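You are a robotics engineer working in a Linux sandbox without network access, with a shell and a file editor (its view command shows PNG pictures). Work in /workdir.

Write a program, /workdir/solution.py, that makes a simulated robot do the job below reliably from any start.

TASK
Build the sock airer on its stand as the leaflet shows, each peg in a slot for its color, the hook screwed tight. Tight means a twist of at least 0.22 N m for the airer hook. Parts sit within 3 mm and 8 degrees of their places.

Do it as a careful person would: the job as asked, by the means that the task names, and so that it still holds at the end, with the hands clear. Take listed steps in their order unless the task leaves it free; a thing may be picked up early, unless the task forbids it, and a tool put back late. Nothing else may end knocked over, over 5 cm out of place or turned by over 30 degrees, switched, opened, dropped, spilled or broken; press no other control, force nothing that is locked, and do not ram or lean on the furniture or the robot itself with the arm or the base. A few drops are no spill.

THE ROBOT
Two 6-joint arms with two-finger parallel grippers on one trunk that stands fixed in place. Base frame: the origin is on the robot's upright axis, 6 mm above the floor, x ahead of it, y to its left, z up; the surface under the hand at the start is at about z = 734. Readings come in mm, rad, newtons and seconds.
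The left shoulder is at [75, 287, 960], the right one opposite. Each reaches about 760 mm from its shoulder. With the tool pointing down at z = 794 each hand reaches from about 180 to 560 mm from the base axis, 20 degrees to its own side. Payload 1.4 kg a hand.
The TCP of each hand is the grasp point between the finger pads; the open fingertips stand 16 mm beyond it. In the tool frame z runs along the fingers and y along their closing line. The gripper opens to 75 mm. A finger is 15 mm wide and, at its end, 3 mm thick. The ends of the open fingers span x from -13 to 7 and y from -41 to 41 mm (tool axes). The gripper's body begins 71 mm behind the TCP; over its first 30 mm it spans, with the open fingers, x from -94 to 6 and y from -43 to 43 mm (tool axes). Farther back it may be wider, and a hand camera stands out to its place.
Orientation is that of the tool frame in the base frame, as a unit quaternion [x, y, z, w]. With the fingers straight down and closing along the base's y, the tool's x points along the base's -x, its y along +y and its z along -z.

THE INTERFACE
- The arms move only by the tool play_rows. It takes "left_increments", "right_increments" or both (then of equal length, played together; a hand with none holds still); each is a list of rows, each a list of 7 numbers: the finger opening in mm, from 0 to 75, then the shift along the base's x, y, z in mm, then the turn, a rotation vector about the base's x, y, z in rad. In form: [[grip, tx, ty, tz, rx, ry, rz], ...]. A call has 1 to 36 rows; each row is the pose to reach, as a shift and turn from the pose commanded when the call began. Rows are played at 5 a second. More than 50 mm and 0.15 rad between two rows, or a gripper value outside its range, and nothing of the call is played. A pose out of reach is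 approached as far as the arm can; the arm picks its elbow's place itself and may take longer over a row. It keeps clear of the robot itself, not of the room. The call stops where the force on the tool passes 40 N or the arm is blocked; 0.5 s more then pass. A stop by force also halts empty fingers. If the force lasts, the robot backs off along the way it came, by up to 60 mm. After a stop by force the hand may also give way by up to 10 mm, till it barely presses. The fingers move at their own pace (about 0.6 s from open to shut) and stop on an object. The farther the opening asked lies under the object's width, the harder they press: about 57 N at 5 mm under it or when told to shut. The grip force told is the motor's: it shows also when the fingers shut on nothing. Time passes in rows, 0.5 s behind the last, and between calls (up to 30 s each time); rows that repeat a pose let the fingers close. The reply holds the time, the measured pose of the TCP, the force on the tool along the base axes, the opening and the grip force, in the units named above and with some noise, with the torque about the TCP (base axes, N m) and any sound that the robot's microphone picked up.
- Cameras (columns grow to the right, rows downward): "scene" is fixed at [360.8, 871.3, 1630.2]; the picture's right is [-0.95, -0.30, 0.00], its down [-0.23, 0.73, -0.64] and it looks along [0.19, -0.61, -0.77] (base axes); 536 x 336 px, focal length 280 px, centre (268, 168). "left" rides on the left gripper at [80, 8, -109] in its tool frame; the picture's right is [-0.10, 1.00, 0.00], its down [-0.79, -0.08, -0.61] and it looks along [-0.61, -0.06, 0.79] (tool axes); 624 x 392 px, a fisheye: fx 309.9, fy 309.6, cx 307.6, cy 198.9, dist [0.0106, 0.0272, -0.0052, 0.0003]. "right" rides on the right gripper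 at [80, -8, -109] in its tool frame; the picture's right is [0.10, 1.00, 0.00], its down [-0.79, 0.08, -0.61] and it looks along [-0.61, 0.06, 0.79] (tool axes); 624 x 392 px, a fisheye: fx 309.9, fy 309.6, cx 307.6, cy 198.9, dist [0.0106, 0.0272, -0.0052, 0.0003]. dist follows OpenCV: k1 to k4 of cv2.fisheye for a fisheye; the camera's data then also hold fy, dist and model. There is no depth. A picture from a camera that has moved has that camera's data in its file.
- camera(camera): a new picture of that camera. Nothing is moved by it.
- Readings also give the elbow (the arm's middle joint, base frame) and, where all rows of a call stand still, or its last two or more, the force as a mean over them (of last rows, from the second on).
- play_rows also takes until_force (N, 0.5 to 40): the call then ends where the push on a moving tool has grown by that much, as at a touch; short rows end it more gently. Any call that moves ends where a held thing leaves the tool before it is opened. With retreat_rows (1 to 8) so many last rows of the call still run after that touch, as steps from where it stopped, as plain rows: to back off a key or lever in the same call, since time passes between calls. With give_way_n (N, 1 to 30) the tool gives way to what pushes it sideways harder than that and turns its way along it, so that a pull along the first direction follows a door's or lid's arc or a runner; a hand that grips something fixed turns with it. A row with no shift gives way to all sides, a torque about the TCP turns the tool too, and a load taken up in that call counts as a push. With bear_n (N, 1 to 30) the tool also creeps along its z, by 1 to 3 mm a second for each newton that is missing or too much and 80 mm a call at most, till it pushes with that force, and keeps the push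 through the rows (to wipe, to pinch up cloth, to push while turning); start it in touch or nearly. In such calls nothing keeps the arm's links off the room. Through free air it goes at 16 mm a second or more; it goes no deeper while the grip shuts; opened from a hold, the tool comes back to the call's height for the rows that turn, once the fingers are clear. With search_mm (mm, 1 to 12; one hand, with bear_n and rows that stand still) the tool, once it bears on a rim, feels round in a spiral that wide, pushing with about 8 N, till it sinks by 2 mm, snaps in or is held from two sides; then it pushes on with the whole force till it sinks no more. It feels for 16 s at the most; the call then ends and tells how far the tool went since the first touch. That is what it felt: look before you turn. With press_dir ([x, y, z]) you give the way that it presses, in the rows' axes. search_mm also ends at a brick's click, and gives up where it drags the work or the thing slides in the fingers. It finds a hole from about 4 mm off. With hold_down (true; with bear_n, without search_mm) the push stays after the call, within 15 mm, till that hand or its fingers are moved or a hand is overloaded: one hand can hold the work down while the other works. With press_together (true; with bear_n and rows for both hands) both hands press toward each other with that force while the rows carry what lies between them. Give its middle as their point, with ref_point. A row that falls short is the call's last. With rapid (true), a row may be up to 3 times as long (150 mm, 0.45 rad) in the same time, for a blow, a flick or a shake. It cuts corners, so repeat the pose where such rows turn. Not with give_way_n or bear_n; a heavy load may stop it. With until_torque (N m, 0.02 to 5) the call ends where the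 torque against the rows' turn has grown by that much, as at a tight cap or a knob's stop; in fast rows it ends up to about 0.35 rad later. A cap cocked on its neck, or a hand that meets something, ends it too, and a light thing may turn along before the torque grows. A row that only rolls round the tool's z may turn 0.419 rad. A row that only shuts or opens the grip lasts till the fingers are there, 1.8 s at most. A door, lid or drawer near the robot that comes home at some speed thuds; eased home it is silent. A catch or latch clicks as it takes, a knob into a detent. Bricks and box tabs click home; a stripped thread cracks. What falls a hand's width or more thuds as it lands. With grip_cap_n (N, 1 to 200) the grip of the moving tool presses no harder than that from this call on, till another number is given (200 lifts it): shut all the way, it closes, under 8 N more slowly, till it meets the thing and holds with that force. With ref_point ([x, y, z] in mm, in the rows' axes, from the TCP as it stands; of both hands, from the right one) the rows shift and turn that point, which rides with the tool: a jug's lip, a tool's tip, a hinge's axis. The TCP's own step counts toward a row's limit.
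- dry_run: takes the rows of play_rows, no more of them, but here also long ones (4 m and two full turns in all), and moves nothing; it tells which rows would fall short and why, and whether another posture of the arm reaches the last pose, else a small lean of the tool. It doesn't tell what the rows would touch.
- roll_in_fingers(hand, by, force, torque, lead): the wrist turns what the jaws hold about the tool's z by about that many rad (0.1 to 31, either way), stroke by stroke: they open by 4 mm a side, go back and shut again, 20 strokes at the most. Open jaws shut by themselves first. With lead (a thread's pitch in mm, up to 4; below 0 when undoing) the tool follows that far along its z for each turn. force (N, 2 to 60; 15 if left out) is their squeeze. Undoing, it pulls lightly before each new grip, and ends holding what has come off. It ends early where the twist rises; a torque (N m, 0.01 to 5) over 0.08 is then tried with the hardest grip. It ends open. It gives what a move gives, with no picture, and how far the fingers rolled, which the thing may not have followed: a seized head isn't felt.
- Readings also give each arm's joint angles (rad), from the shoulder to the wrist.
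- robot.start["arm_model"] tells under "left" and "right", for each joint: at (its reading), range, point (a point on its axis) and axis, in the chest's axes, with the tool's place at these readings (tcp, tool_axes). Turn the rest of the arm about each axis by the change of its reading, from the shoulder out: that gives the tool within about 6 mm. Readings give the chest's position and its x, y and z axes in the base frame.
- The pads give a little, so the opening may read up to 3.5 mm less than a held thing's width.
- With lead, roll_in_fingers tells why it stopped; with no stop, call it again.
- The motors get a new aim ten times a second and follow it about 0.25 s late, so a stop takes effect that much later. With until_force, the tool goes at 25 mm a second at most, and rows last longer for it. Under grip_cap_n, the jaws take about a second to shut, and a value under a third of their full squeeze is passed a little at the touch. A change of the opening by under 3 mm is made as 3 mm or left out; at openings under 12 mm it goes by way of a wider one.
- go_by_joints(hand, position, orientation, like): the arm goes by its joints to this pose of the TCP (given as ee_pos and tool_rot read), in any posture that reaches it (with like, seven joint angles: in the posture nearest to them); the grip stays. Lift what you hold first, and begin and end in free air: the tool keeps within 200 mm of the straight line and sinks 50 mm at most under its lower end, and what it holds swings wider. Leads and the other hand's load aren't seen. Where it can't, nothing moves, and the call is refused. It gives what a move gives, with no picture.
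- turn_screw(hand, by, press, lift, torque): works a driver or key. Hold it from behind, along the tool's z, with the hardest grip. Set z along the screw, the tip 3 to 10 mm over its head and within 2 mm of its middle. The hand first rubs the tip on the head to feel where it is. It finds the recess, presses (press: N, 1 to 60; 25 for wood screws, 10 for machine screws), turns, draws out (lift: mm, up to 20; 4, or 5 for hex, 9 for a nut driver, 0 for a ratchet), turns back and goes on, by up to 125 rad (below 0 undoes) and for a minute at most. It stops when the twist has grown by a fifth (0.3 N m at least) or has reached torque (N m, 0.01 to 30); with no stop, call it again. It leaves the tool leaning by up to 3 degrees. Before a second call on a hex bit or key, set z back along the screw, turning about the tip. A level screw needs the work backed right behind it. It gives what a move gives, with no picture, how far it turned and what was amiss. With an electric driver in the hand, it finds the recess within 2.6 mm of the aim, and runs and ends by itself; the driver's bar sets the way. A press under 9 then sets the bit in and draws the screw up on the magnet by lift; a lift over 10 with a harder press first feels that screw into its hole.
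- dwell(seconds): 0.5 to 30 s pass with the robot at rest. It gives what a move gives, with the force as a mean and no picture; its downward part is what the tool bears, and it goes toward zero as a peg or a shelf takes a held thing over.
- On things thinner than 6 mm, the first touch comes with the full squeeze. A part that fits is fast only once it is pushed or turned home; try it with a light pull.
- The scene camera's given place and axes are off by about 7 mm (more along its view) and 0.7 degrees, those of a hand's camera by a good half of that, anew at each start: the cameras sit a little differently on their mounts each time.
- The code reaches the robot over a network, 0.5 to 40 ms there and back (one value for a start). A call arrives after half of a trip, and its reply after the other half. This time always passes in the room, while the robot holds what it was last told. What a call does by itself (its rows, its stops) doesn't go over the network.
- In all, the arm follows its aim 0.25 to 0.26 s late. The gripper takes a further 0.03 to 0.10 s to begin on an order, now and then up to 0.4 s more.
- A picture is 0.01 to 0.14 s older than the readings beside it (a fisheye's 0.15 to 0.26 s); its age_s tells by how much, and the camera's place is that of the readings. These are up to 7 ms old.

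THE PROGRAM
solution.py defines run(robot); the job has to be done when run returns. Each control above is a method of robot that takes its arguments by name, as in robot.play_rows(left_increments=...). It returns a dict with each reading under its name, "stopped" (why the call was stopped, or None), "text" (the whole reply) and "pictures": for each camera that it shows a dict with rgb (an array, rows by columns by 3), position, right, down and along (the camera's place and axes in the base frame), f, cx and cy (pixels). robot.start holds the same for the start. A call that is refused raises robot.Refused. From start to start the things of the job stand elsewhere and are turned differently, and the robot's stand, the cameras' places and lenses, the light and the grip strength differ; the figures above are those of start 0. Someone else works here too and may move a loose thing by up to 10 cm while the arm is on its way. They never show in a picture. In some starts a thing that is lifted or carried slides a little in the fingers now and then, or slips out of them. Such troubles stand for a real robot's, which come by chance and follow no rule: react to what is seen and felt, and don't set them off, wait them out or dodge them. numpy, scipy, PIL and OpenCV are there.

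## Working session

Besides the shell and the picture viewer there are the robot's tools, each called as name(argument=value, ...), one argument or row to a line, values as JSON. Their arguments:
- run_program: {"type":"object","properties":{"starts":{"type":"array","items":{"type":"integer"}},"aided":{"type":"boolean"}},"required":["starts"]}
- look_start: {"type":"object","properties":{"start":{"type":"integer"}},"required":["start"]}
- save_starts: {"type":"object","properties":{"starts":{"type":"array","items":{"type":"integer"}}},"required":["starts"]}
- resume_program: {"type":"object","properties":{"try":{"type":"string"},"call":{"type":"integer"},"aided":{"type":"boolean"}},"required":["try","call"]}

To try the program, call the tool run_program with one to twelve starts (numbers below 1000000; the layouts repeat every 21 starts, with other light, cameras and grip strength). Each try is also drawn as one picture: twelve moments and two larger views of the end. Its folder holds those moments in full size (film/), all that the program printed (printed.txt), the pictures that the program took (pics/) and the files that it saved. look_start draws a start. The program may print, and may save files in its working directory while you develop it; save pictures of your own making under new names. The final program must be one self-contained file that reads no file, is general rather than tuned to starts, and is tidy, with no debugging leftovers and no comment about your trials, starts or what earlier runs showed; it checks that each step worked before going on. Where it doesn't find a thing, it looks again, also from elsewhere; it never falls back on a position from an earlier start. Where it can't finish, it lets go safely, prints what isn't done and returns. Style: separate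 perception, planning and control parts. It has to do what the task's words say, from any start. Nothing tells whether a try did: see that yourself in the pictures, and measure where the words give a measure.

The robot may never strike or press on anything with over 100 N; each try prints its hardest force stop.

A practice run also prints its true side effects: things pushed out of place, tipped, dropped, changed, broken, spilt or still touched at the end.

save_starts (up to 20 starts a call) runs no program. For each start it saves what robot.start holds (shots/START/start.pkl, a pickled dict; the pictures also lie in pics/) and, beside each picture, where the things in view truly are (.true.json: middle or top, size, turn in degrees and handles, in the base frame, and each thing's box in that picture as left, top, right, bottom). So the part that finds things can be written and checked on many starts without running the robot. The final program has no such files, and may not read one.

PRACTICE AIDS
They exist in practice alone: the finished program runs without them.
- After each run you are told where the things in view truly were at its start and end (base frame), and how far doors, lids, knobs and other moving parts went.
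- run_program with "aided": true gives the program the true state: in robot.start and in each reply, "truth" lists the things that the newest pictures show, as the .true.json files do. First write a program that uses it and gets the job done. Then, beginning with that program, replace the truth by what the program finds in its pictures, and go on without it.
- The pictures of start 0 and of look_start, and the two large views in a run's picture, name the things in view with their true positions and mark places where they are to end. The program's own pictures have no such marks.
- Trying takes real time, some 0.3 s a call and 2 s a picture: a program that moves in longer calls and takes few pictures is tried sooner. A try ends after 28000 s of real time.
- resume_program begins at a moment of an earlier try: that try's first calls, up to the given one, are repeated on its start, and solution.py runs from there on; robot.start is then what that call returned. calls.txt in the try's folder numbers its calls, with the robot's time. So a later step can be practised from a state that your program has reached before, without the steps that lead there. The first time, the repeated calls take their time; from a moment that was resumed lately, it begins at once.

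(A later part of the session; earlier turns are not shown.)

run_program(
  starts=[0,2,4,5,6,7,8,9,10],
)

```text
start 0: the program ran to its end; ended at 93 s after 65 calls; force stops 0; side effects: none; picture: runs/009_start0/film.png
truly, at the start (base frame, mm): airer spine middle [574.0, 265.0, 758.0], turned -25.0 degrees; cross bar middle [584.0, 619.0, 740.0], turned -18.0 degrees; cross bar middle [648.0, 400.0, 740.0], turned 9.0 degrees; cross bar middle [593.0, 510.0, 740.0], turned 5.0 degrees; cover strip middle [648.0, 19.0, 739.0], turned -120.0 degrees; red hanging peg middle [539.0, -239.0, 777.0], turned -96.0 degrees; red hanging peg middle [446.0, -176.0, 777.0], turned -96.0 degrees; yellow hanging peg middle [402.0, -117.0, 777.0], turned -96.0 degrees; yellow hanging peg middle [391.0, -224.0, 777.0], turned -96.0 degrees; yellow hanging peg middle [435.0, -282.0, 777.0], turned -96.0 degrees; yellow hanging peg middle [501.0, -127.0, 777.0], turned -96.0 degrees; yellow hanging peg middle [490.0, -234.0, 777.0], turned -96.0 degrees; yellow hanging peg middle [533.0, -293.0, 777.0], turned -96.0 degrees; blue hanging peg middle [396.0, -170.0, 777.0], turned -96.0 degrees; blue hanging peg middle [385.0, -277.0, 777.0], turned -96.0 degrees; blue hanging peg middle [451.0, -122.0, 777.0], turned -96.0 degrees
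truly, at the end (base frame, mm): airer spine middle [574.0, 265.0, 758.0], turned -25.0 degrees; cross bar middle [584.0, 619.0, 740.0], turned -18.0 degrees; cross bar middle [648.0, 400.0, 740.0], turned 9.0 degrees; cross bar middle [593.0, 510.0, 740.0], turned 5.0 degrees; cover strip middle [648.0, 19.0, 739.0], turned -120.0 degrees; red hanging peg middle [539.0, -239.0, 777.0], turned -96.0 degrees; red hanging peg middle [446.0, -176.0, 777.0], turned -96.0 degrees; yellow hanging peg middle [402.0, -117.0, 777.0], turned -96.0 degrees; yellow hanging peg middle [391.0, -224.0, 777.0], turned -96.0 degrees; yellow hanging peg middle [435.0, -282.0, 777.0], turned -96.0 degrees; yellow hanging peg middle [501.0, -127.0, 777.0], turned -96.0 degrees; yellow hanging peg middle [490.0, -234.0, 777.0], turned -96.0 degrees; yellow hanging peg middle [533.0, -293.0, 777.0], turned -96.0 degrees; blue hanging peg middle [396.0, -170.0, 777.0], turned -96.0 degrees; blue hanging peg middle [385.0, -277.0, 777.0], turned -96.0 degrees; blue hanging peg middle [451.0, -122.0, 777.0], turned -96.0 degrees
111111111187.69925808906555 32

start 2: the program ran to its end; ended at 94 s after 65 calls; force stops 0; side effects: none; picture: runs/009_start2/film.png
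truly, at the start (base frame, mm): airer spine middle [392.0, 339.0, 757.0], turned -15.0 degrees; cross bar middle [425.0, 442.0, 741.0], turned 0.0 degrees; cross bar middle [531.0, 505.0, 741.0], turned -174.0 degrees; cross bar middle [502.0, 675.0, 741.0], turned 33.0 degrees; cover strip middle [736.0, -73.0, 740.0], turned 8.0 degrees; red hanging peg middle [444.0, -194.0, 776.0], turned -87.0 degrees; red hanging peg middle [346.0, -148.0, 776.0], turned -87.0 degrees; yellow hanging peg middle [295.0, -98.0, 776.0], turned -87.0 degrees; yellow hanging peg middle [301.0, -202.0, 776.0], turned -87.0 degrees; yellow hanging peg middle [351.0, -251.0, 776.0], turned -87.0 degrees; yellow hanging peg middle [391.0, -94.0, 776.0], turned -87.0 degrees; yellow hanging peg middle [396.0, -197.0, 776.0], turned -87.0 degrees; yellow hanging peg middle [447.0, -246.0, 776.0], turned -87.0 degrees; blue hanging peg middle [298.0, -150.0, 776.0], turned -87.0 degrees; blue hanging peg middle [303.0, -253.0, 776.0], turned -87.0 degrees; blue hanging peg middle [343.0, -96.0, 776.0], turned -87.0 degrees
truly, at the end (base frame, mm): airer spine middle [392.0, 339.0, 757.0], turned -15.0 degrees; cross bar middle [425.0, 442.0, 741.0], turned 0.0 degrees; cross bar middle [531.0, 505.0, 741.0], turned -174.0 degrees; cross bar middle [502.0, 675.0, 741.0], turned 33.0 degrees; cover strip middle [736.0, -73.0, 740.0], turned 8.0 degrees; red hanging peg middle [444.0, -194.0, 776.0], turned -87.0 degrees; red hanging peg middle [346.0, -148.0, 776.0], turned -87.0 degrees; yellow hanging peg middle [295.0, -98.0, 776.0], turned -87.0 degrees; yellow hanging peg middle [301.0, -202.0, 776.0], turned -87.0 degrees; yellow hanging peg middle [351.0, -251.0, 776.0],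 turned -87.0 degrees; yellow hanging peg middle [391.0, -94.0, 776.0], turned -87.0 degrees; yellow hanging peg middle [396.0, -197.0, 776.0], turned -87.0 degrees; yellow hanging peg middle [447.0, -246.0, 776.0], turned -87.0 degrees; blue hanging peg middle [298.0, -150.0, 776.0], turned -87.0 degrees; blue hanging peg middle [303.0, -253.0, 776.0], turned -87.0 degrees; blue hanging peg middle [343.0, -96.0, 776.0], turned -87.0 degrees
111111111192.63076686859131 32

start 4: the program ran to its end; ended at 96 s after 65 calls; force stops 0; side effects: none; picture: runs/009_start4/film.png
truly, at the start (base frame, mm): airer spine middle [405.0, 313.0, 765.0], turned -150.0 degrees; cross bar middle [380.0, 506.0, 746.0], turned 176.0 degrees; cross bar middle [422.0, 670.0, 746.0], turned 180.0 degrees; cross bar middle [348.0, 576.0, 746.0], turned 6.0 degrees; cover strip middle [525.0, -213.0, 745.0], turned 100.0 degrees; red hanging peg middle [471.0, -183.0, 786.0], turned -84.0 degrees; red hanging peg middle [357.0, -137.0, 786.0], turned -84.0 degrees; yellow hanging peg middle [297.0, -84.0, 786.0], turned -84.0 degrees; yellow hanging peg middle [310.0, -201.0, 786.0], turned -84.0 degrees; yellow hanging peg middle [370.0, -253.0, 786.0], turned -84.0 degrees; yellow hanging peg middle [404.0, -73.0, 786.0], turned -84.0 degrees; yellow hanging peg middle [417.0, -189.0, 786.0], turned -84.0 degrees; yellow hanging peg middle [477.0, -241.0, 786.0], turned -84.0 degrees; blue hanging peg middle [303.0, -142.0, 786.0], turned -84.0 degrees; blue hanging peg middle [316.0, -259.0, 786.0], turned -84.0 degrees; blue hanging peg middle [351.0, -78.0, 786.0], turned -84.0 degrees
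truly, at the end (base frame, mm): airer spine middle [405.0, 313.0, 765.0], turned -150.0 degrees; cross bar middle [380.0, 506.0, 746.0], turned 176.0 degrees; cross bar middle [422.0, 670.0, 746.0], turned 180.0 degrees; cross bar middle [348.0, 576.0, 746.0], turned 6.0 degrees; cover strip middle [525.0, -213.0, 745.0], turned 100.0 degrees; red hanging peg middle [471.0, -183.0, 786.0], turned -84.0 degrees; red hanging peg middle [357.0, -137.0, 786.0], turned -84.0 degrees; yellow hanging peg middle [297.0, -84.0, 786.0], turned -84.0 degrees; yellow hanging peg middle [310.0, -201.0, 786.0], turned -84.0 degrees; yellow hanging peg middle [370.0, -253.0, 786.0], turned -84.0 degrees; yellow hanging peg middle [404.0, -73.0, 786.0], turned -84.0 degrees; yellow hanging peg middle [417.0, -189.0, 786.0], turned -84.0 degrees; yellow hanging peg middle [477.0, -241.0, 786.0], turned -84.0 degrees; blue hanging peg middle [303.0, -142.0, 786.0], turned -84.0 degrees; blue hanging peg middle [316.0, -259.0, 786.0], turned -84.0 degrees; blue hanging peg middle [351.0, -78.0, 786.0], turned -84.0 degrees
111111111192.47971844673157 32

start 5: the program ran to its end; ended at 95 s after 65 calls; force stops 0; side effects: none; picture: runs/009_start5/film.png
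truly, at the start (base frame, mm): airer spine middle [483.0, 338.0, 764.0], turned -19.0 degrees; cross bar middle [513.0, 459.0, 745.0], turned 174.0 degrees; cross bar middle [516.0, 529.0, 745.0], turned -6.0 degrees; cross bar middle [589.0, 662.0, 745.0], turned -154.0 degrees; cover strip middle [736.0, -174.0, 744.0], turned 127.0 degrees; red hanging peg middle [488.0, -189.0, 785.0], turned -91.0 degrees; red hanging peg middle [381.0, -129.0, 785.0], turned -91.0 degrees; yellow hanging peg middle [329.0, -70.0, 785.0], turned -91.0 degrees; yellow hanging peg middle [327.0, -186.0, 785.0], turned -91.0 degrees; yellow hanging peg middle [380.0, -245.0, 785.0], turned -91.0 degrees; yellow hanging peg middle [436.0, -72.0, 785.0], turned -91.0 degrees; yellow hanging peg middle [434.0, -188.0, 785.0], turned -91.0 degrees; yellow hanging peg middle [487.0, -246.0, 785.0], turned -91.0 degrees; blue hanging peg middle [328.0, -128.0, 785.0], turned -91.0 degrees; blue hanging peg middle [326.0, -244.0, 785.0], turned -91.0 degrees; blue hanging peg middle [382.0, -71.0, 785.0], turned -91.0 degrees
truly, at the end (base frame, mm): airer spine middle [483.0, 338.0, 764.0], turned -19.0 degrees; cross bar middle [513.0, 459.0, 745.0], turned 174.0 degrees; cross bar middle [516.0, 529.0, 745.0], turned -6.0 degrees; cross bar middle [589.0, 662.0, 745.0], turned -154.0 degrees; cover strip middle [736.0, -174.0, 744.0], turned 127.0 degrees; red hanging peg middle [488.0, -189.0, 785.0], turned -91.0 degrees; red hanging peg middle [381.0, -129.0, 785.0], turned -91.0 degrees; yellow hanging peg middle [329.0, -70.0, 785.0], turned -91.0 degrees; yellow hanging peg middle [327.0, -186.0, 785.0], turned -91.0 degrees; yellow hanging peg middle [380.0, -245.0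, 785.0], turned -91.0 degrees; yellow hanging peg middle [436.0, -72.0, 785.0], turned -91.0 degrees; yellow hanging peg middle [434.0, -188.0, 785.0], turned -91.0 degrees; yellow hanging peg middle [487.0, -246.0, 785.0], turned -91.0 degrees; blue hanging peg middle [328.0, -128.0, 785.0], turned -91.0 degrees; blue hanging peg middle [326.0, -244.0, 785.0], turned -91.0 degrees; blue hanging peg middle [382.0, -71.0, 785.0], turned -91.0 degrees
111111111193.37656664848328 32

start 6: the program ran to its end; ended at 94 s after 65 calls; force stops 0; side effects: none; picture: runs/009_start6/film.png
truly, at the start (base frame, mm): airer spine middle [469.0, 379.0, 770.0], turned -173.0 degrees; cross bar middle [438.0, 463.0, 754.0], turned -7.0 degrees; cross bar middle [596.0, 526.0, 754.0], turned 168.0 degrees; cross bar middle [531.0, 620.0, 754.0], turned 169.0 degrees; cover strip middle [684.0, -192.0, 753.0], turned 17.0 degrees; red hanging peg middle [444.0, -174.0, 788.0], turned -95.0 degrees; red hanging peg middle [356.0, -115.0, 788.0], turned -95.0 degrees; yellow hanging peg middle [313.0, -61.0, 788.0], turned -95.0 degrees; yellow hanging peg middle [305.0, -161.0, 788.0], turned -95.0 degrees; yellow hanging peg middle [347.0, -216.0, 788.0], turned -95.0 degrees; yellow hanging peg middle [406.0, -69.0, 788.0], turned -95.0 degrees; yellow hanging peg middle [398.0, -170.0, 788.0], turned -95.0 degrees; yellow hanging peg middle [440.0, -224.0, 788.0], turned -95.0 degrees; blue hanging peg middle [309.0, -111.0, 788.0], turned -95.0 degrees; blue hanging peg middle [300.0, -212.0, 788.0], turned -95.0 degrees; blue hanging peg middle [360.0, -65.0, 788.0], turned -95.0 degrees
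truly, at the end (base frame, mm): airer spine middle [469.0, 379.0, 770.0], turned -173.0 degrees; cross bar middle [438.0, 463.0, 754.0], turned -7.0 degrees; cross bar middle [596.0, 526.0, 754.0], turned 168.0 degrees; cross bar middle [531.0, 620.0, 754.0], turned 169.0 degrees; cover strip middle [684.0, -192.0, 753.0], turned 17.0 degrees; red hanging peg middle [444.0, -174.0, 788.0], turned -95.0 degrees; red hanging peg middle [356.0, -115.0, 788.0], turned -95.0 degrees; yellow hanging peg middle [313.0, -61.0, 788.0], turned -95.0 degrees; yellow hanging peg middle [305.0, -161.0, 788.0], turned -95.0 degrees; yellow hanging peg middle [347.0, -216.0, 788.0], turned -95.0 degrees; yellow hanging peg middle [406.0, -69.0, 788.0], turned -95.0 degrees; yellow hanging peg middle [398.0, -170.0, 788.0], turned -95.0 degrees; yellow hanging peg middle [440.0, -224.0, 788.0], turned -95.0 degrees; blue hanging peg middle [309.0, -111.0, 788.0], turned -95.0 degrees; blue hanging peg middle [300.0, -212.0, 788.0], turned -95.0 degrees; blue hanging peg middle [360.0, -65.0, 788.0], turned -95.0 degrees
111111111194.78756523132324 32

start 7: the program ran to its end; ended at 96 s after 65 calls; force stops 0; side effects: none; picture: runs/009_start7/film.png
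truly, at the start (base frame, mm): airer spine middle [460.0, 252.0, 763.0], turned 21.0 degrees; cross bar middle [453.0, 462.0, 746.0], turned 7.0 degrees; cross bar middle [447.0, 518.0, 746.0], turned 6.0 degrees; cross bar middle [372.0, 585.0, 746.0], turned 6.0 degrees; cover strip middle [616.0, -83.0, 745.0], turned 118.0 degrees; red hanging peg middle [520.0, -200.0, 781.0], turned -84.0 degrees; red hanging peg middle [419.0, -159.0, 781.0], turned -84.0 degrees; yellow hanging peg middle [366.0, -113.0, 781.0], turned -84.0 degrees; yellow hanging peg middle [377.0, -216.0, 781.0], turned -84.0 degrees; yellow hanging peg middle [431.0, -262.0, 781.0], turned -84.0 degrees; yellow hanging peg middle [461.0, -102.0, 781.0], turned -84.0 degrees; yellow hanging peg middle [473.0, -205.0, 781.0], turned -84.0 degrees; yellow hanging peg middle [526.0, -251.0, 781.0], turned -84.0 degrees; blue hanging peg middle [372.0, -165.0, 781.0], turned -84.0 degrees; blue hanging peg middle [383.0, -267.0, 781.0], turned -84.0 degrees; blue hanging peg middle [413.0, -108.0, 781.0], turned -84.0 degrees
truly, at the end (base frame, mm): airer spine middle [460.0, 252.0, 763.0], turned 21.0 degrees; cross bar middle [453.0, 462.0, 746.0], turned 7.0 degrees; cross bar middle [447.0, 518.0, 746.0], turned 6.0 degrees; cross bar middle [372.0, 585.0, 746.0], turned 6.0 degrees; cover strip middle [616.0, -83.0, 745.0], turned 118.0 degrees; red hanging peg middle [520.0, -200.0, 781.0], turned -84.0 degrees; red hanging peg middle [419.0, -159.0, 781.0], turned -84.0 degrees; yellow hanging peg middle [366.0, -113.0, 781.0], turned -84.0 degrees; yellow hanging peg middle [377.0, -216.0, 781.0], turned -84.0 degrees; yellow hanging peg middle [431.0, -262.0, 781.0], turned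 -84.0 degrees; yellow hanging peg middle [461.0, -102.0, 781.0], turned -84.0 degrees; yellow hanging peg middle [473.0, -205.0, 781.0], turned -84.0 degrees; yellow hanging peg middle [526.0, -251.0, 781.0], turned -84.0 degrees; blue hanging peg middle [372.0, -165.0, 781.0], turned -84.0 degrees; blue hanging peg middle [383.0, -267.0, 781.0], turned -84.0 degrees; blue hanging peg middle [413.0, -108.0, 781.0], turned -84.0 degrees
111111111188.73946046829224 32

start 8: the program ran to its end; ended at 98 s after 65 calls; force stops 0; side effects: none; picture: runs/009_start8/film.png
truly, at the start (base frame, mm): airer spine middle [586.0, 422.0, 755.0], turned 12.0 degrees; cross bar middle [503.0, 279.0, 739.0], turned 13.0 degrees; cross bar middle [571.0, 523.0, 739.0], turned -6.0 degrees; cross bar middle [638.0, 614.0, 739.0], turned -164.0 degrees; cover strip middle [570.0, -211.0, 738.0], turned -105.0 degrees; red hanging peg middle [474.0, -186.0, 773.0], turned -97.0 degrees; red hanging peg middle [388.0, -126.0, 773.0], turned -97.0 degrees; yellow hanging peg middle [348.0, -71.0, 773.0], turned -97.0 degrees; yellow hanging peg middle [337.0, -170.0, 773.0], turned -97.0 degrees; yellow hanging peg middle [377.0, -225.0, 773.0], turned -97.0 degrees; yellow hanging peg middle [440.0, -82.0, 773.0], turned -97.0 degrees; yellow hanging peg middle [428.0, -181.0, 773.0], turned -97.0 degrees; yellow hanging peg middle [469.0, -236.0, 773.0], turned -97.0 degrees; blue hanging peg middle [342.0, -120.0, 773.0], turned -97.0 degrees; blue hanging peg middle [331.0, -220.0, 773.0], turned -97.0 degrees; blue hanging peg middle [394.0, -76.0, 773.0], turned -97.0 degrees
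truly, at the end (base frame, mm): airer spine middle [586.0, 422.0, 755.0], turned 12.0 degrees; cross bar middle [503.0, 279.0, 739.0], turned 13.0 degrees; cross bar middle [571.0, 523.0, 739.0], turned -6.0 degrees; cross bar middle [638.0, 614.0, 739.0], turned -164.0 degrees; cover strip middle [570.0, -211.0, 738.0], turned -105.0 degrees; red hanging peg middle [474.0, -186.0, 773.0], turned -97.0 degrees; red hanging peg middle [388.0, -126.0, 773.0], turned -97.0 degrees; yellow hanging peg middle [348.0, -71.0, 773.0], turned -97.0 degrees; yellow hanging peg middle [337.0, -170.0, 773.0], turned -97.0 degrees; yellow hanging peg middle [377.0, -225.0, 773.0], turned -97.0 degrees; yellow hanging peg middle [440.0, -82.0, 773.0], turned -97.0 degrees; yellow hanging peg middle [428.0, -181.0, 773.0], turned -97.0 degrees; yellow hanging peg middle [469.0, -236.0, 773.0], turned -97.0 degrees; blue hanging peg middle [342.0, -120.0, 773.0], turned -97.0 degrees; blue hanging peg middle [331.0, -220.0, 773.0], turned -97.0 degrees; blue hanging peg middle [394.0, -76.0, 773.0], turned -97.0 degrees
111111111190.39079904556274 32

start 9: the program ran to its end; ended at 95 s after 65 calls; force stops 0; side effects: none; picture: runs/009_start9/film.png
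truly, at the start (base frame, mm): airer spine middle [621.0, 117.0, 768.0], turned 111.0 degrees; cross bar middle [433.0, 367.0, 750.0], turned 10.0 degrees; cross bar middle [516.0, 445.0, 750.0], turned 0.0 degrees; cross bar middle [531.0, 587.0, 750.0], turned 13.0 degrees; cover strip middle [666.0, -334.0, 749.0], turned 26.0 degrees; red hanging peg middle [469.0, -263.0, 789.0], turned -92.0 degrees; red hanging peg middle [366.0, -203.0, 789.0], turned -92.0 degrees; yellow hanging peg middle [315.0, -145.0, 789.0], turned -92.0 degrees; yellow hanging peg middle [312.0, -258.0, 789.0], turned -92.0 degrees; yellow hanging peg middle [362.0, -316.0, 789.0], turned -92.0 degrees; yellow hanging peg middle [420.0, -148.0, 789.0], turned -92.0 degrees; yellow hanging peg middle [416.0, -262.0, 789.0], turned -92.0 degrees; yellow hanging peg middle [467.0, -320.0, 789.0], turned -92.0 degrees; blue hanging peg middle [313.0, -202.0, 789.0], turned -92.0 degrees; blue hanging peg middle [310.0, -315.0, 789.0], turned -92.0 degrees; blue hanging peg middle [368.0, -147.0, 789.0], turned -92.0 degrees
truly, at the end (base frame, mm): airer spine middle [621.0, 117.0, 768.0], turned 111.0 degrees; cross bar middle [433.0, 367.0, 750.0], turned 10.0 degrees; cross bar middle [516.0, 445.0, 750.0], turned 0.0 degrees; cross bar middle [531.0, 587.0, 750.0], turned 13.0 degrees; cover strip middle [666.0, -334.0, 749.0], turned 26.0 degrees; red hanging peg middle [469.0, -263.0, 789.0], turned -92.0 degrees; red hanging peg middle [366.0, -203.0, 789.0], turned -92.0 degrees; yellow hanging peg middle [315.0, -145.0, 789.0], turned -92.0 degrees; yellow hanging peg middle [312.0, -258.0, 789.0], turned -92.0 degrees; yellow hanging peg middle [362.0, -316.0, 789.0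], turned -92.0 degrees; yellow hanging peg middle [420.0, -148.0, 789.0], turned -92.0 degrees; yellow hanging peg middle [416.0, -262.0, 789.0], turned -92.0 degrees; yellow hanging peg middle [467.0, -320.0, 789.0], turned -92.0 degrees; blue hanging peg middle [313.0, -202.0, 789.0], turned -92.0 degrees; blue hanging peg middle [310.0, -315.0, 789.0], turned -92.0 degrees; blue hanging peg middle [368.0, -147.0, 789.0], turned -92.0 degrees
111111111182.61270332336426 32

start 10: the program ran to its end; ended at 94 s after 65 calls; force stops 0; side effects: none; picture: runs/009_start10/film.png
truly, at the start (base frame, mm): airer spine middle [458.0, 428.0, 761.0], turned 176.0 degrees; cross bar middle [506.0, 522.0, 744.0], turned -16.0 degrees; cross bar middle [418.0, 381.0, 744.0], turned 176.0 degrees; cross bar middle [459.0, 666.0, 744.0], turned -22.0 degrees; cover strip middle [625.0, -210.0, 743.0], turned 84.0 degrees; red hanging peg middle [452.0, -170.0, 779.0], turned -93.0 degrees; red hanging peg middle [361.0, -114.0, 779.0], turned -93.0 degrees; yellow hanging peg middle [317.0, -60.0, 779.0], turned -93.0 degrees; yellow hanging peg middle [311.0, -162.0, 779.0], turned -93.0 degrees; yellow hanging peg middle [355.0, -215.0, 779.0], turned -93.0 degrees; yellow hanging peg middle [411.0, -66.0, 779.0], turned -93.0 degrees; yellow hanging peg middle [405.0, -168.0, 779.0], turned -93.0 degrees; yellow hanging peg middle [449.0, -221.0, 779.0], turned -93.0 degrees; blue hanging peg middle [314.0, -111.0, 779.0], turned -93.0 degrees; blue hanging peg middle [308.0, -213.0, 779.0], turned -93.0 degrees; blue hanging peg middle [364.0, -63.0, 779.0], turned -93.0 degrees
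truly, at the end (base frame, mm): airer spine middle [458.0, 428.0, 761.0], turned 176.0 degrees; cross bar middle [506.0, 522.0, 744.0], turned -16.0 degrees; cross bar middle [418.0, 381.0, 744.0], turned 176.0 degrees; cross bar middle [459.0, 666.0, 744.0], turned -22.0 degrees; cover strip middle [625.0, -210.0, 743.0], turned 84.0 degrees; red hanging peg middle [452.0, -170.0, 779.0], turned -93.0 degrees; red hanging peg middle [361.0, -114.0, 779.0], turned -93.0 degrees; yellow hanging peg middle [317.0, -60.0, 779.0], turned -93.0 degrees; yellow hanging peg middle [311.0, -162.0, 779.0], turned -93.0 degrees; yellow hanging peg middle [355.0, -215.0, 779.0], turned -93.0 degrees; yellow hanging peg middle [411.0, -66.0, 779.0], turned -93.0 degrees; yellow hanging peg middle [405.0, -168.0, 779.0], turned -93.0 degrees; yellow hanging peg middle [449.0, -221.0, 779.0], turned -93.0 degrees; blue hanging peg middle [314.0, -111.0, 779.0], turned -93.0 degrees; blue hanging peg middle [308.0, -213.0, 779.0], turned -93.0 degrees; blue hanging peg middle [364.0, -63.0, 779.0], turned -93.0 degrees
111111111188.0600311756134 32
```

run_program(
  starts=[11,12,13,14,15,16,17,18,19,20],
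)

```text
start 11: the program ran to its end; ended at 96 s after 65 calls; force stops 0; side effects: none; picture: runs/010_start11/film.png
truly, at the start (base frame, mm): airer spine middle [466.0, 274.0, 759.0], turned -8.0 degrees; cross bar middle [343.0, 35.0, 743.0], turned -116.0 degrees; cross bar middle [528.0, 367.0, 743.0], turned 172.0 degrees; cross bar middle [658.0, 412.0, 743.0], turned -10.0 degrees; cover strip middle [548.0, -249.0, 742.0], turned -108.0 degrees; red hanging peg middle [435.0, -313.0, 777.0], turned -96.0 degrees; red hanging peg middle [347.0, -252.0, 777.0], turned -96.0 degrees; yellow hanging peg middle [306.0, -197.0, 777.0], turned -96.0 degrees; yellow hanging peg middle [295.0, -298.0, 777.0], turned -96.0 degrees; yellow hanging peg middle [336.0, -353.0, 777.0], turned -96.0 degrees; yellow hanging peg middle [399.0, -207.0, 777.0], turned -96.0 degrees; yellow hanging peg middle [388.0, -308.0, 777.0], turned -96.0 degrees; yellow hanging peg middle [429.0, -363.0, 777.0], turned -96.0 degrees; blue hanging peg middle [300.0, -247.0, 777.0], turned -96.0 degrees; blue hanging peg middle [289.0, -348.0, 777.0], turned -96.0 degrees; blue hanging peg middle [353.0, -202.0, 777.0], turned -96.0 degrees
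truly, at the end (base frame, mm): airer spine middle [466.0, 274.0, 759.0], turned -8.0 degrees; cross bar middle [343.0, 35.0, 743.0], turned -116.0 degrees; cross bar middle [528.0, 367.0, 743.0], turned 172.0 degrees; cross bar middle [658.0, 412.0, 743.0], turned -10.0 degrees; cover strip middle [548.0, -249.0, 742.0], turned -108.0 degrees; red hanging peg middle [435.0, -313.0, 777.0], turned -96.0 degrees; red hanging peg middle [347.0, -252.0, 777.0], turned -96.0 degrees; yellow hanging peg middle [306.0, -197.0, 777.0], turned -96.0 degrees; yellow hanging peg middle [295.0, -298.0, 777.0], turned -96.0 degrees; yellow hanging peg middle [336.0, -353.0, 777.0], turned -96.0 degrees; yellow hanging peg middle [399.0, -207.0, 777.0], turned -96.0 degrees; yellow hanging peg middle [388.0, -308.0, 777.0], turned -96.0 degrees; yellow hanging peg middle [429.0, -363.0, 777.0], turned -96.0 degrees; blue hanging peg middle [300.0, -247.0, 777.0], turned -96.0 degrees; blue hanging peg middle [289.0, -348.0, 777.0], turned -96.0 degrees; blue hanging peg middle [353.0, -202.0, 777.0], turned -96.0 degrees
111111111186.20871090888977 32

start 12: the program crashed; ended at 69 s after 45 calls; force stops 0; side effects: none; picture: runs/010_start12/film.png
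truly, at the start (base frame, mm): airer spine middle [479.0, 286.0, 754.0], turned 43.0 degrees; cross bar middle [504.0, 443.0, 737.0], turned 5.0 degrees; cross bar middle [562.0, 507.0, 737.0], turned 1.0 degrees; cross bar middle [538.0, 595.0, 737.0], turned -2.0 degrees; cover strip middle [656.0, -176.0, 736.0], turned -121.0 degrees; red hanging peg middle [534.0, -206.0, 773.0], turned -89.0 degrees; red hanging peg middle [437.0, -155.0, 773.0], turned -89.0 degrees; yellow hanging peg middle [388.0, -103.0, 773.0], turned -89.0 degrees; yellow hanging peg middle [389.0, -208.0, 773.0], turned -89.0 degrees; yellow hanging peg middle [438.0, -259.0, 773.0], turned -89.0 degrees; yellow hanging peg middle [486.0, -206.0, 773.0], turned -89.0 degrees; yellow hanging peg middle [535.0, -258.0, 773.0], turned -89.0 degrees; blue hanging peg middle [389.0, -155.0, 773.0], turned -89.0 degrees; blue hanging peg middle [390.0, -260.0, 773.0], turned -89.0 degrees; blue hanging peg middle [436.0, -103.0, 773.0], turned -89.0 degrees; blue hanging peg middle [438.0, -207.0, 773.0], turned -89.0 degrees
truly, at the end (base frame, mm): airer spine middle [479.0, 286.0, 754.0], turned 43.0 degrees; cross bar middle [504.0, 443.0, 737.0], turned 5.0 degrees; cross bar middle [562.0, 507.0, 737.0], turned 1.0 degrees; cross bar middle [538.0, 595.0, 737.0], turned -2.0 degrees; cover strip middle [656.0, -176.0, 736.0], turned -121.0 degrees; red hanging peg middle [534.0, -206.0, 773.0], turned -89.0 degrees; red hanging peg middle [437.0, -155.0, 773.0], turned -89.0 degrees; yellow hanging peg middle [388.0, -103.0, 773.0], turned -89.0 degrees; yellow hanging peg middle [389.0, -208.0, 773.0], turned -89.0 degrees; yellow hanging peg middle [438.0, -259.0, 773.0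], turned -89.0 degrees; yellow hanging peg middle [484.0, -102.0, 773.0], turned -89.0 degrees; yellow hanging peg middle [486.0, -206.0, 773.0], turned -89.0 degrees; yellow hanging peg middle [535.0, -258.0, 773.0], turned -89.0 degrees; blue hanging peg middle [389.0, -155.0, 773.0], turned -89.0 degrees; blue hanging peg middle [390.0, -260.0, 773.0], turned -89.0 degrees; blue hanging peg middle [436.0, -103.0, 773.0], turned -89.0 degrees
111111111160.882962703704834 22
Traceback (most recent call last):
  File "solution.py", line 20, in run
    for a in az: s.look_from(hand,posture_at(hand.arm,a*DEG,520,1010,25*DEG))
                 ~~~~~~~~~~~^^^^^^^^^^^^^^^^^^^^^^^^^^^^^^^^^^^^^^^^^^^^^^^^^
  File "/workdir/src/l_job.py", line 46, in look_from
    self.go(hand, q)
    ~~~~~~~^^^^^^^^^
  File "/workdir/src/l_job.py", line 34, in go
    raise Trouble(trouble)
Trouble: short

start 13: the program ran to its end; ended at 96 s after 65 calls; force stops 0; side effects: none; picture: runs/010_start13/film.png
truly, at the start (base frame, mm): airer spine middle [567.0, 216.0, 753.0], turned 14.0 degrees; cross bar middle [539.0, 317.0, 736.0], turned -8.0 degrees; cross bar middle [568.0, 385.0, 736.0], turned -2.0 degrees; cross bar middle [514.0, 457.0, 736.0], turned -170.0 degrees; cover strip middle [429.0, 39.0, 735.0], turned 65.0 degrees; red hanging peg middle [547.0, -322.0, 771.0], turned -92.0 degrees; red hanging peg middle [454.0, -267.0, 771.0], turned -92.0 degrees; yellow hanging peg middle [409.0, -214.0, 771.0], turned -92.0 degrees; yellow hanging peg middle [404.0, -316.0, 771.0], turned -92.0 degrees; yellow hanging peg middle [450.0, -369.0, 771.0], turned -92.0 degrees; yellow hanging peg middle [503.0, -218.0, 771.0], turned -92.0 degrees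; yellow hanging peg middle [499.0, -320.0, 771.0], turned -92.0 degrees; yellow hanging peg middle [544.0, -373.0, 771.0], turned -92.0 degrees; blue hanging peg middle [407.0, -265.0, 771.0], turned -92.0 degrees; blue hanging peg middle [402.0, -367.0, 771.0], turned -92.0 degrees; blue hanging peg middle [456.0, -216.0, 771.0], turned -92.0 degrees
truly, at the end (base frame, mm): airer spine middle [567.0, 216.0, 753.0], turned 14.0 degrees; cross bar middle [539.0, 317.0, 736.0], turned -8.0 degrees; cross bar middle [568.0, 385.0, 736.0], turned -2.0 degrees; cross bar middle [514.0, 457.0, 736.0], turned -170.0 degrees; cover strip middle [429.0, 39.0, 735.0], turned 65.0 degrees; red hanging peg middle [547.0, -322.0, 771.0], turned -92.0 degrees; red hanging peg middle [454.0, -267.0, 771.0], turned -92.0 degrees; yellow hanging peg middle [409.0, -214.0, 771.0], turned -92.0 degrees; yellow hanging peg middle [404.0, -316.0, 771.0], turned -92.0 degrees; yellow hanging peg middle [450.0, -369.0, 771.0], turned -92.0 degrees; yellow hanging peg middle [503.0, -218.0, 771.0], turned -92.0 degrees; yellow hanging peg middle [499.0, -320.0, 771.0], turned -92.0 degrees; yellow hanging peg middle [544.0, -373.0, 771.0], turned -92.0 degrees; blue hanging peg middle [407.0, -265.0, 771.0], turned -92.0 degrees; blue hanging peg middle [402.0, -367.0, 771.0], turned -92.0 degrees; blue hanging peg middle [456.0, -216.0, 771.0], turned -92.0 degrees
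111111111185.02148413658142 32

start 14: the program ran to its end; ended at 97 s after 65 calls; force stops 0; side effects: none; picture: runs/010_start14/film.png
truly, at the start (base frame, mm): airer spine middle [572.0, 232.0, 768.0], turned -165.0 degrees; cross bar middle [573.0, 351.0, 750.0], turned -8.0 degrees; cross bar middle [554.0, 486.0, 750.0], turned -1.0 degrees; cross bar middle [660.0, 583.0, 750.0], turned 170.0 degrees; cover strip middle [522.0, -463.0, 749.0], turned -11.0 degrees; red hanging peg middle [569.0, -269.0, 788.0], turned -90.0 degrees; red hanging peg middle [466.0, -213.0, 788.0], turned -90.0 degrees; yellow hanging peg middle [415.0, -157.0, 788.0], turned -90.0 degrees; yellow hanging peg middle [415.0, -268.0, 788.0], turned -90.0 degrees; yellow hanging peg middle [466.0, -324.0, 788.0], turned -90.0 degrees; yellow hanging peg middle [518.0, -158.0, 788.0], turned -90.0 degrees; yellow hanging peg middle [517.0, -268.0, 788.0], turned -90.0 degrees; yellow hanging peg middle [568.0, -324.0, 788.0], turned -90.0 degrees; blue hanging peg middle [415.0, -213.0, 788.0], turned -90.0 degrees; blue hanging peg middle [415.0, -324.0, 788.0], turned -90.0 degrees; blue hanging peg middle [466.0, -158.0, 788.0], turned -90.0 degrees
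truly, at the end (base frame, mm): airer spine middle [572.0, 232.0, 768.0], turned -165.0 degrees; cross bar middle [573.0, 351.0, 750.0], turned -8.0 degrees; cross bar middle [554.0, 486.0, 750.0], turned -1.0 degrees; cross bar middle [660.0, 583.0, 750.0], turned 170.0 degrees; cover strip middle [522.0, -463.0, 749.0], turned -11.0 degrees; red hanging peg middle [569.0, -269.0, 788.0], turned -90.0 degrees; red hanging peg middle [466.0, -213.0, 788.0], turned -90.0 degrees; yellow hanging peg middle [415.0, -157.0, 788.0], turned -90.0 degrees; yellow hanging peg middle [415.0, -268.0, 788.0], turned -90.0 degrees; yellow hanging peg middle [466.0, -324.0, 788.0], turned -90.0 degrees; yellow hanging peg middle [518.0, -158.0, 788.0], turned -90.0 degrees; yellow hanging peg middle [517.0, -268.0, 788.0], turned -90.0 degrees; yellow hanging peg middle [568.0, -324.0, 788.0], turned -90.0 degrees; blue hanging peg middle [415.0, -213.0, 788.0], turned -90.0 degrees; blue hanging peg middle [415.0, -324.0, 788.0], turned -90.0 degrees; blue hanging peg middle [466.0, -158.0, 788.0], turned -90.0 degrees
111111111185.18022656440735 32

start 15: the program ran to its end; ended at 96 s after 65 calls; force stops 0; side effects: none; picture: runs/010_start15/film.png
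truly, at the start (base frame, mm): airer spine middle [578.0, -7.0, 767.0], turned 106.0 degrees; cross bar middle [389.0, 77.0, 751.0], turned -101.0 degrees; cross bar middle [446.0, 391.0, 751.0], turned -16.0 degrees; cross bar middle [492.0, 490.0, 751.0], turned 178.0 degrees; cover strip middle [546.0, -287.0, 750.0], turned 78.0 degrees; red hanging peg middle [440.0, -307.0, 786.0], turned -93.0 degrees; red hanging peg middle [349.0, -251.0, 786.0], turned -93.0 degrees; yellow hanging peg middle [305.0, -198.0, 786.0], turned -93.0 degrees; yellow hanging peg middle [300.0, -299.0, 786.0], turned -93.0 degrees; yellow hanging peg middle [344.0, -352.0, 786.0], turned -93.0 degrees; yellow hanging peg middle [399.0, -203.0, 786.0], turned -93.0 degrees; yellow hanging peg middle [393.0, -304.0, 786.0], turned -93.0 degrees; yellow hanging peg middle [437.0, -357.0, 786.0], turned -93.0 degrees; blue hanging peg middle [303.0, -248.0, 786.0], turned -93.0 degrees; blue hanging peg middle [297.0, -349.0, 786.0], turned -93.0 degrees; blue hanging peg middle [352.0, -200.0, 786.0], turned -93.0 degrees
truly, at the end (base frame, mm): airer spine middle [578.0, -7.0, 767.0], turned 106.0 degrees; cross bar middle [389.0, 77.0, 751.0], turned -101.0 degrees; cross bar middle [446.0, 391.0, 751.0], turned -16.0 degrees; cross bar middle [492.0, 490.0, 751.0], turned 178.0 degrees; cover strip middle [546.0, -287.0, 750.0], turned 78.0 degrees; red hanging peg middle [440.0, -307.0, 786.0], turned -93.0 degrees; red hanging peg middle [349.0, -251.0, 786.0], turned -93.0 degrees; yellow hanging peg middle [305.0, -198.0, 786.0], turned -93.0 degrees; yellow hanging peg middle [300.0, -299.0, 786.0], turned -93.0 degrees; yellow hanging peg middle [344.0, -352.0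, 786.0], turned -93.0 degrees; yellow hanging peg middle [399.0, -203.0, 786.0], turned -93.0 degrees; yellow hanging peg middle [393.0, -304.0, 786.0], turned -93.0 degrees; yellow hanging peg middle [437.0, -357.0, 786.0], turned -93.0 degrees; blue hanging peg middle [303.0, -248.0, 786.0], turned -93.0 degrees; blue hanging peg middle [297.0, -349.0, 786.0], turned -93.0 degrees; blue hanging peg middle [352.0, -200.0, 786.0], turned -93.0 degrees
111111111184.33011984825134 32

start 16: the program ran to its end; ended at 94 s after 65 calls; force stops 0; side effects: none; picture: runs/010_start16/film.png
truly, at the start (base frame, mm): airer spine middle [576.0, 228.0, 768.0], turned 175.0 degrees; cross bar middle [632.0, 325.0, 751.0], turned -6.0 degrees; cross bar middle [596.0, 403.0, 751.0], turned -2.0 degrees; cross bar middle [624.0, 557.0, 751.0], turned -17.0 degrees; cover strip middle [643.0, -210.0, 751.0], turned -99.0 degrees; red hanging peg middle [546.0, -296.0, 787.0], turned -95.0 degrees; red hanging peg middle [455.0, -236.0, 787.0], turned -95.0 degrees; yellow hanging peg middle [412.0, -180.0, 787.0], turned -95.0 degrees; yellow hanging peg middle [402.0, -283.0, 787.0], turned -95.0 degrees; yellow hanging peg middle [445.0, -339.0, 787.0], turned -95.0 degrees; yellow hanging peg middle [507.0, -188.0, 787.0], turned -95.0 degrees; yellow hanging peg middle [498.0, -292.0, 787.0], turned -95.0 degrees; yellow hanging peg middle [541.0, -348.0, 787.0], turned -95.0 degrees; blue hanging peg middle [407.0, -231.0, 787.0], turned -95.0 degrees; blue hanging peg middle [397.0, -335.0, 787.0], turned -95.0 degrees; blue hanging peg middle [459.0, -184.0, 787.0], turned -95.0 degrees
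truly, at the end (base frame, mm): airer spine middle [576.0, 228.0, 768.0], turned 175.0 degrees; cross bar middle [632.0, 325.0, 751.0], turned -6.0 degrees; cross bar middle [596.0, 403.0, 751.0], turned -2.0 degrees; cross bar middle [624.0, 557.0, 751.0], turned -17.0 degrees; cover strip middle [643.0, -210.0, 751.0], turned -99.0 degrees; red hanging peg middle [546.0, -296.0, 787.0], turned -95.0 degrees; red hanging peg middle [455.0, -236.0, 787.0], turned -95.0 degrees; yellow hanging peg middle [412.0, -180.0, 787.0], turned -95.0 degrees; yellow hanging peg middle [402.0, -283.0, 787.0], turned -95.0 degrees; yellow hanging peg middle [445.0, -339.0, 787.0], turned -95.0 degrees; yellow hanging peg middle [507.0, -188.0, 787.0], turned -95.0 degrees; yellow hanging peg middle [498.0, -292.0, 787.0], turned -95.0 degrees; yellow hanging peg middle [541.0, -348.0, 787.0], turned -95.0 degrees; blue hanging peg middle [407.0, -231.0, 787.0], turned -95.0 degrees; blue hanging peg middle [397.0, -335.0, 787.0], turned -95.0 degrees; blue hanging peg middle [459.0, -184.0, 787.0], turned -95.0 degrees
111111111180.88585019111633 32

start 17: the program ran to its end; ended at 95 s after 65 calls; force stops 0; side effects: none; picture: runs/010_start17/film.png
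truly, at the start (base frame, mm): airer spine middle [578.0, 288.0, 762.0], turned -82.0 degrees; cross bar middle [370.0, 443.0, 744.0], turned -1.0 degrees; cross bar middle [473.0, 574.0, 744.0], turned -155.0 degrees; cross bar middle [486.0, 693.0, 744.0], turned -8.0 degrees; cover strip middle [601.0, -23.0, 743.0], turned 140.0 degrees; red hanging peg middle [468.0, -92.0, 781.0], turned -86.0 degrees; red hanging peg middle [366.0, -47.0, 781.0], turned -86.0 degrees; yellow hanging peg middle [312.0, 3.0, 781.0], turned -86.0 degrees; yellow hanging peg middle [320.0, -104.0, 781.0], turned -86.0 degrees; yellow hanging peg middle [374.0, -153.0, 781.0], turned -86.0 degrees; yellow hanging peg middle [411.0, 10.0, 781.0], turned -86.0 degrees; yellow hanging peg middle [419.0, -96.0, 781.0], turned -86.0 degrees; yellow hanging peg middle [472.0, -145.0, 781.0], turned -86.0 degrees; blue hanging peg middle [316.0, -50.0, 781.0], turned -86.0 degrees; blue hanging peg middle [325.0, -157.0, 781.0], turned -86.0 degrees; blue hanging peg middle [361.0, 7.0, 781.0], turned -86.0 degrees
truly, at the end (base frame, mm): airer spine middle [578.0, 288.0, 762.0], turned -82.0 degrees; cross bar middle [370.0, 443.0, 744.0], turned -1.0 degrees; cross bar middle [473.0, 574.0, 744.0], turned -155.0 degrees; cross bar middle [486.0, 693.0, 744.0], turned -8.0 degrees; cover strip middle [601.0, -23.0, 743.0], turned 140.0 degrees; red hanging peg middle [468.0, -92.0, 781.0], turned -86.0 degrees; red hanging peg middle [366.0, -47.0, 781.0], turned -86.0 degrees; yellow hanging peg middle [312.0, 3.0, 781.0], turned -86.0 degrees; yellow hanging peg middle [320.0, -104.0, 781.0], turned -86.0 degrees; yellow hanging peg middle [374.0, -153.0, 781.0], turned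 -86.0 degrees; yellow hanging peg middle [411.0, 10.0, 781.0], turned -86.0 degrees; yellow hanging peg middle [419.0, -96.0, 781.0], turned -86.0 degrees; yellow hanging peg middle [472.0, -145.0, 781.0], turned -86.0 degrees; blue hanging peg middle [316.0, -50.0, 781.0], turned -86.0 degrees; blue hanging peg middle [325.0, -157.0, 781.0], turned -86.0 degrees; blue hanging peg middle [361.0, 7.0, 781.0], turned -86.0 degrees
111111111186.73497796058655 32

start 18: the program crashed; ended at 61 s after 39 calls; force stops 0; side effects: none; picture: runs/010_start18/film.png
truly, at the start (base frame, mm): airer spine middle [475.0, 361.0, 768.0], turned -1.0 degrees; cross bar middle [475.0, 407.0, 750.0], turned -2.0 degrees; cross bar middle [509.0, 489.0, 750.0], turned -15.0 degrees; cross bar middle [496.0, 239.0, 750.0], turned 23.0 degrees; cover strip middle [591.0, 26.0, 749.0], turned -88.0 degrees; red hanging peg middle [467.0, -242.0, 788.0], turned -92.0 degrees; red hanging peg middle [367.0, -184.0, 788.0], turned -92.0 degrees; yellow hanging peg middle [319.0, -127.0, 788.0], turned -92.0 degrees; yellow hanging peg middle [315.0, -237.0, 788.0], turned -92.0 degrees; yellow hanging peg middle [363.0, -293.0, 788.0], turned -92.0 degrees; yellow hanging peg middle [420.0, -131.0, 788.0], turned -92.0 degrees; yellow hanging peg middle [416.0, -240.0, 788.0], turned -92.0 degrees; yellow hanging peg middle [465.0, -297.0, 788.0], turned -92.0 degrees; blue hanging peg middle [317.0, -182.0, 788.0], turned -92.0 degrees; blue hanging peg middle [313.0, -291.0, 788.0], turned -92.0 degrees; blue hanging peg middle [369.0, -129.0, 788.0], turned -92.0 degrees
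truly, at the end (base frame, mm): airer spine middle [475.0, 361.0, 768.0], turned -1.0 degrees; cross bar middle [509.0, 489.0, 750.0], turned -15.0 degrees; cover strip middle [591.0, 26.0, 749.0], turned -88.0 degrees; red hanging peg middle [467.0, -242.0, 788.0], turned -92.0 degrees; red hanging peg middle [367.0, -184.0, 788.0], turned -92.0 degrees; yellow hanging peg middle [319.0, -127.0, 788.0], turned -92.0 degrees; yellow hanging peg middle [315.0, -237.0, 788.0], turned -92.0 degrees; yellow hanging peg middle [363.0, -293.0, 788.0], turned -92.0 degrees; yellow hanging peg middle [420.0, -131.0, 788.0], turned -92.0 degrees; yellow hanging peg middle [416.0, -240.0, 788.0], turned -92.0 degrees; yellow hanging peg middle [465.0, -297.0, 788.0], turned -92.0 degrees; blue hanging peg middle [317.0, -182.0, 788.0], turned -92.0 degrees; blue hanging peg middle [313.0, -291.0, 788.0], turned -92.0 degrees; blue hanging peg middle [369.0, -129.0, 788.0], turned -92.0 degrees; blue hanging peg middle [365.0, -239.0, 788.0], turned -92.0 degrees; blue hanging peg middle [418.0, -186.0, 788.0], turned -92.0 degrees
111111111156.366761922836304 19
Traceback (most recent call last):
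  File "solution.py", line 20, in run
    for a in az: s.look_from(hand,posture_at(hand.arm,a*DEG,520,1010,25*DEG))
                 ~~~~~~~~~~~^^^^^^^^^^^^^^^^^^^^^^^^^^^^^^^^^^^^^^^^^^^^^^^^^
  File "/workdir/src/l_job.py", line 46, in look_from
    self.go(hand, q)
    ~~~~~~~^^^^^^^^^
  File "/workdir/src/l_job.py", line 34, in go
    raise Trouble(trouble)
Trouble: short

start 19: the program crashed; ended at 96 s after 64 calls; force stops 0; side effects: none; picture: runs/010_start19/film.png
truly, at the start (base frame, mm): airer spine middle [526.0, 247.0, 767.0], turned -8.0 degrees; cross bar middle [509.0, 332.0, 749.0], turned 5.0 degrees; cross bar middle [565.0, 166.0, 749.0], turned 178.0 degrees; cross bar middle [509.0, 486.0, 749.0], turned -18.0 degrees; cover strip middle [655.0, -293.0, 748.0], turned 169.0 degrees; red hanging peg middle [491.0, -335.0, 787.0], turned -93.0 degrees; red hanging peg middle [392.0, -275.0, 787.0], turned -93.0 degrees; yellow hanging peg middle [343.0, -217.0, 787.0], turned -93.0 degrees; yellow hanging peg middle [338.0, -328.0, 787.0], turned -93.0 degrees; yellow hanging peg middle [386.0, -386.0, 787.0], turned -93.0 degrees; yellow hanging peg middle [445.0, -222.0, 787.0], turned -93.0 degrees; yellow hanging peg middle [440.0, -333.0, 787.0], turned -93.0 degrees; yellow hanging peg middle [489.0, -391.0, 787.0], turned -93.0 degrees; blue hanging peg middle [340.0, -273.0, 787.0], turned -93.0 degrees; blue hanging peg middle [335.0, -383.0, 787.0], turned -93.0 degrees; blue hanging peg middle [394.0, -220.0, 787.0], turned -93.0 degrees
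truly, at the end (base frame, mm): airer spine middle [526.0, 247.0, 767.0], turned -8.0 degrees; cross bar middle [509.0, 332.0, 749.0], turned 5.0 degrees; cross bar middle [565.0, 166.0, 749.0], turned 178.0 degrees; cross bar middle [509.0, 486.0, 749.0], turned -18.0 degrees; cover strip middle [655.0, -293.0, 748.0], turned 169.0 degrees; red hanging peg middle [491.0, -335.0, 787.0], turned -93.0 degrees; red hanging peg middle [392.0, -275.0, 787.0], turned -93.0 degrees; yellow hanging peg middle [343.0, -217.0, 787.0], turned -93.0 degrees; yellow hanging peg middle [338.0, -328.0, 787.0], turned -93.0 degrees; yellow hanging peg middle [386.0, -386.0, 787.0], turned -93.0 degrees; yellow hanging peg middle [445.0, -222.0, 787.0], turned -93.0 degrees; yellow hanging peg middle [440.0, -333.0, 787.0], turned -93.0 degrees; yellow hanging peg middle [489.0, -391.0, 787.0], turned -93.0 degrees; blue hanging peg middle [340.0, -273.0, 787.0], turned -93.0 degrees; blue hanging peg middle [335.0, -383.0, 787.0], turned -93.0 degrees; blue hanging peg middle [394.0, -220.0, 787.0], turned -93.0 degrees
111111111180.48483300209045 31
Traceback (most recent call last):
  File "solution.py", line 20, in run
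    for a in az: s.look_from(hand,posture_at(hand.arm,a*DEG,520,1010,25*DEG))
                 ~~~~~~~~~~~^^^^^^^^^^^^^^^^^^^^^^^^^^^^^^^^^^^^^^^^^^^^^^^^^
  File "/workdir/src/l_job.py", line 46, in look_from
    self.go(hand, q)
    ~~~~~~~^^^^^^^^^
  File "/workdir/src/l_job.py", line 34, in go
    raise Trouble(trouble)
Trouble: short

start 20: the program crashed; ended at 63 s after 39 calls; force stops 0; side effects: none; picture: runs/010_start20/film.png
truly, at the start (base frame, mm): airer spine middle [468.0, 291.0, 772.0], turned -179.0 degrees; cross bar middle [575.0, 362.0, 756.0], turned -2.0 degrees; cross bar middle [525.0, 454.0, 756.0], turned -8.0 degrees; cross bar middle [589.0, 531.0, 756.0], turned 166.0 degrees; cover strip middle [575.0, -134.0, 755.0], turned 111.0 degrees; red hanging peg middle [413.0, -277.0, 791.0], turned -96.0 degrees; red hanging peg middle [323.0, -216.0, 791.0], turned -96.0 degrees; yellow hanging peg middle [281.0, -160.0, 791.0], turned -96.0 degrees; yellow hanging peg middle [271.0, -263.0, 791.0], turned -96.0 degrees; yellow hanging peg middle [313.0, -319.0, 791.0], turned -96.0 degrees; yellow hanging peg middle [375.0, -170.0, 791.0], turned -96.0 degrees; yellow hanging peg middle [365.0, -272.0, 791.0], turned -96.0 degrees; yellow hanging peg middle [408.0, -328.0, 791.0], turned -96.0 degrees; blue hanging peg middle [276.0, -212.0, 791.0], turned -96.0 degrees; blue hanging peg middle [266.0, -314.0, 791.0], turned -96.0 degrees; blue hanging peg middle [328.0, -165.0, 791.0], turned -96.0 degrees
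truly, at the end (base frame, mm): airer spine middle [468.0, 291.0, 772.0], turned -179.0 degrees; cross bar middle [575.0, 362.0, 756.0], turned -2.0 degrees; cross bar middle [525.0, 454.0, 756.0], turned -8.0 degrees; cross bar middle [589.0, 531.0, 756.0], turned 166.0 degrees; cover strip middle [575.0, -134.0, 755.0], turned 111.0 degrees; red hanging peg middle [413.0, -277.0, 791.0], turned -96.0 degrees; red hanging peg middle [323.0, -216.0, 791.0], turned -96.0 degrees; yellow hanging peg middle [281.0, -160.0, 791.0], turned -96.0 degrees; yellow hanging peg middle [271.0, -263.0, 791.0], turned -96.0 degrees; yellow hanging peg middle [313.0, -319.0, 791.0], turned -96.0 degrees; yellow hanging peg middle [375.0, -170.0, 791.0], turned -96.0 degrees; yellow hanging peg middle [365.0, -272.0, 791.0], turned -96.0 degrees; yellow hanging peg middle [408.0, -328.0, 791.0], turned -96.0 degrees; blue hanging peg middle [276.0, -212.0, 791.0], turned -96.0 degrees; blue hanging peg middle [266.0, -314.0, 791.0], turned -96.0 degrees; blue hanging peg middle [328.0, -165.0, 791.0], turned -96.0 degrees
111111111155.57602667808533 19
Traceback (most recent call last):
  File "solution.py", line 20, in run
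    for a in az: s.look_from(hand,posture_at(hand.arm,a*DEG,520,1010,25*DEG))
                 ~~~~~~~~~~~^^^^^^^^^^^^^^^^^^^^^^^^^^^^^^^^^^^^^^^^^^^^^^^^^
  File "/workdir/src/l_job.py", line 46, in look_from
    self.go(hand, q)
    ~~~~~~~^^^^^^^^^
  File "/workdir/src/l_job.py", line 34, in go
    raise Trouble(trouble)
Trouble: short
```

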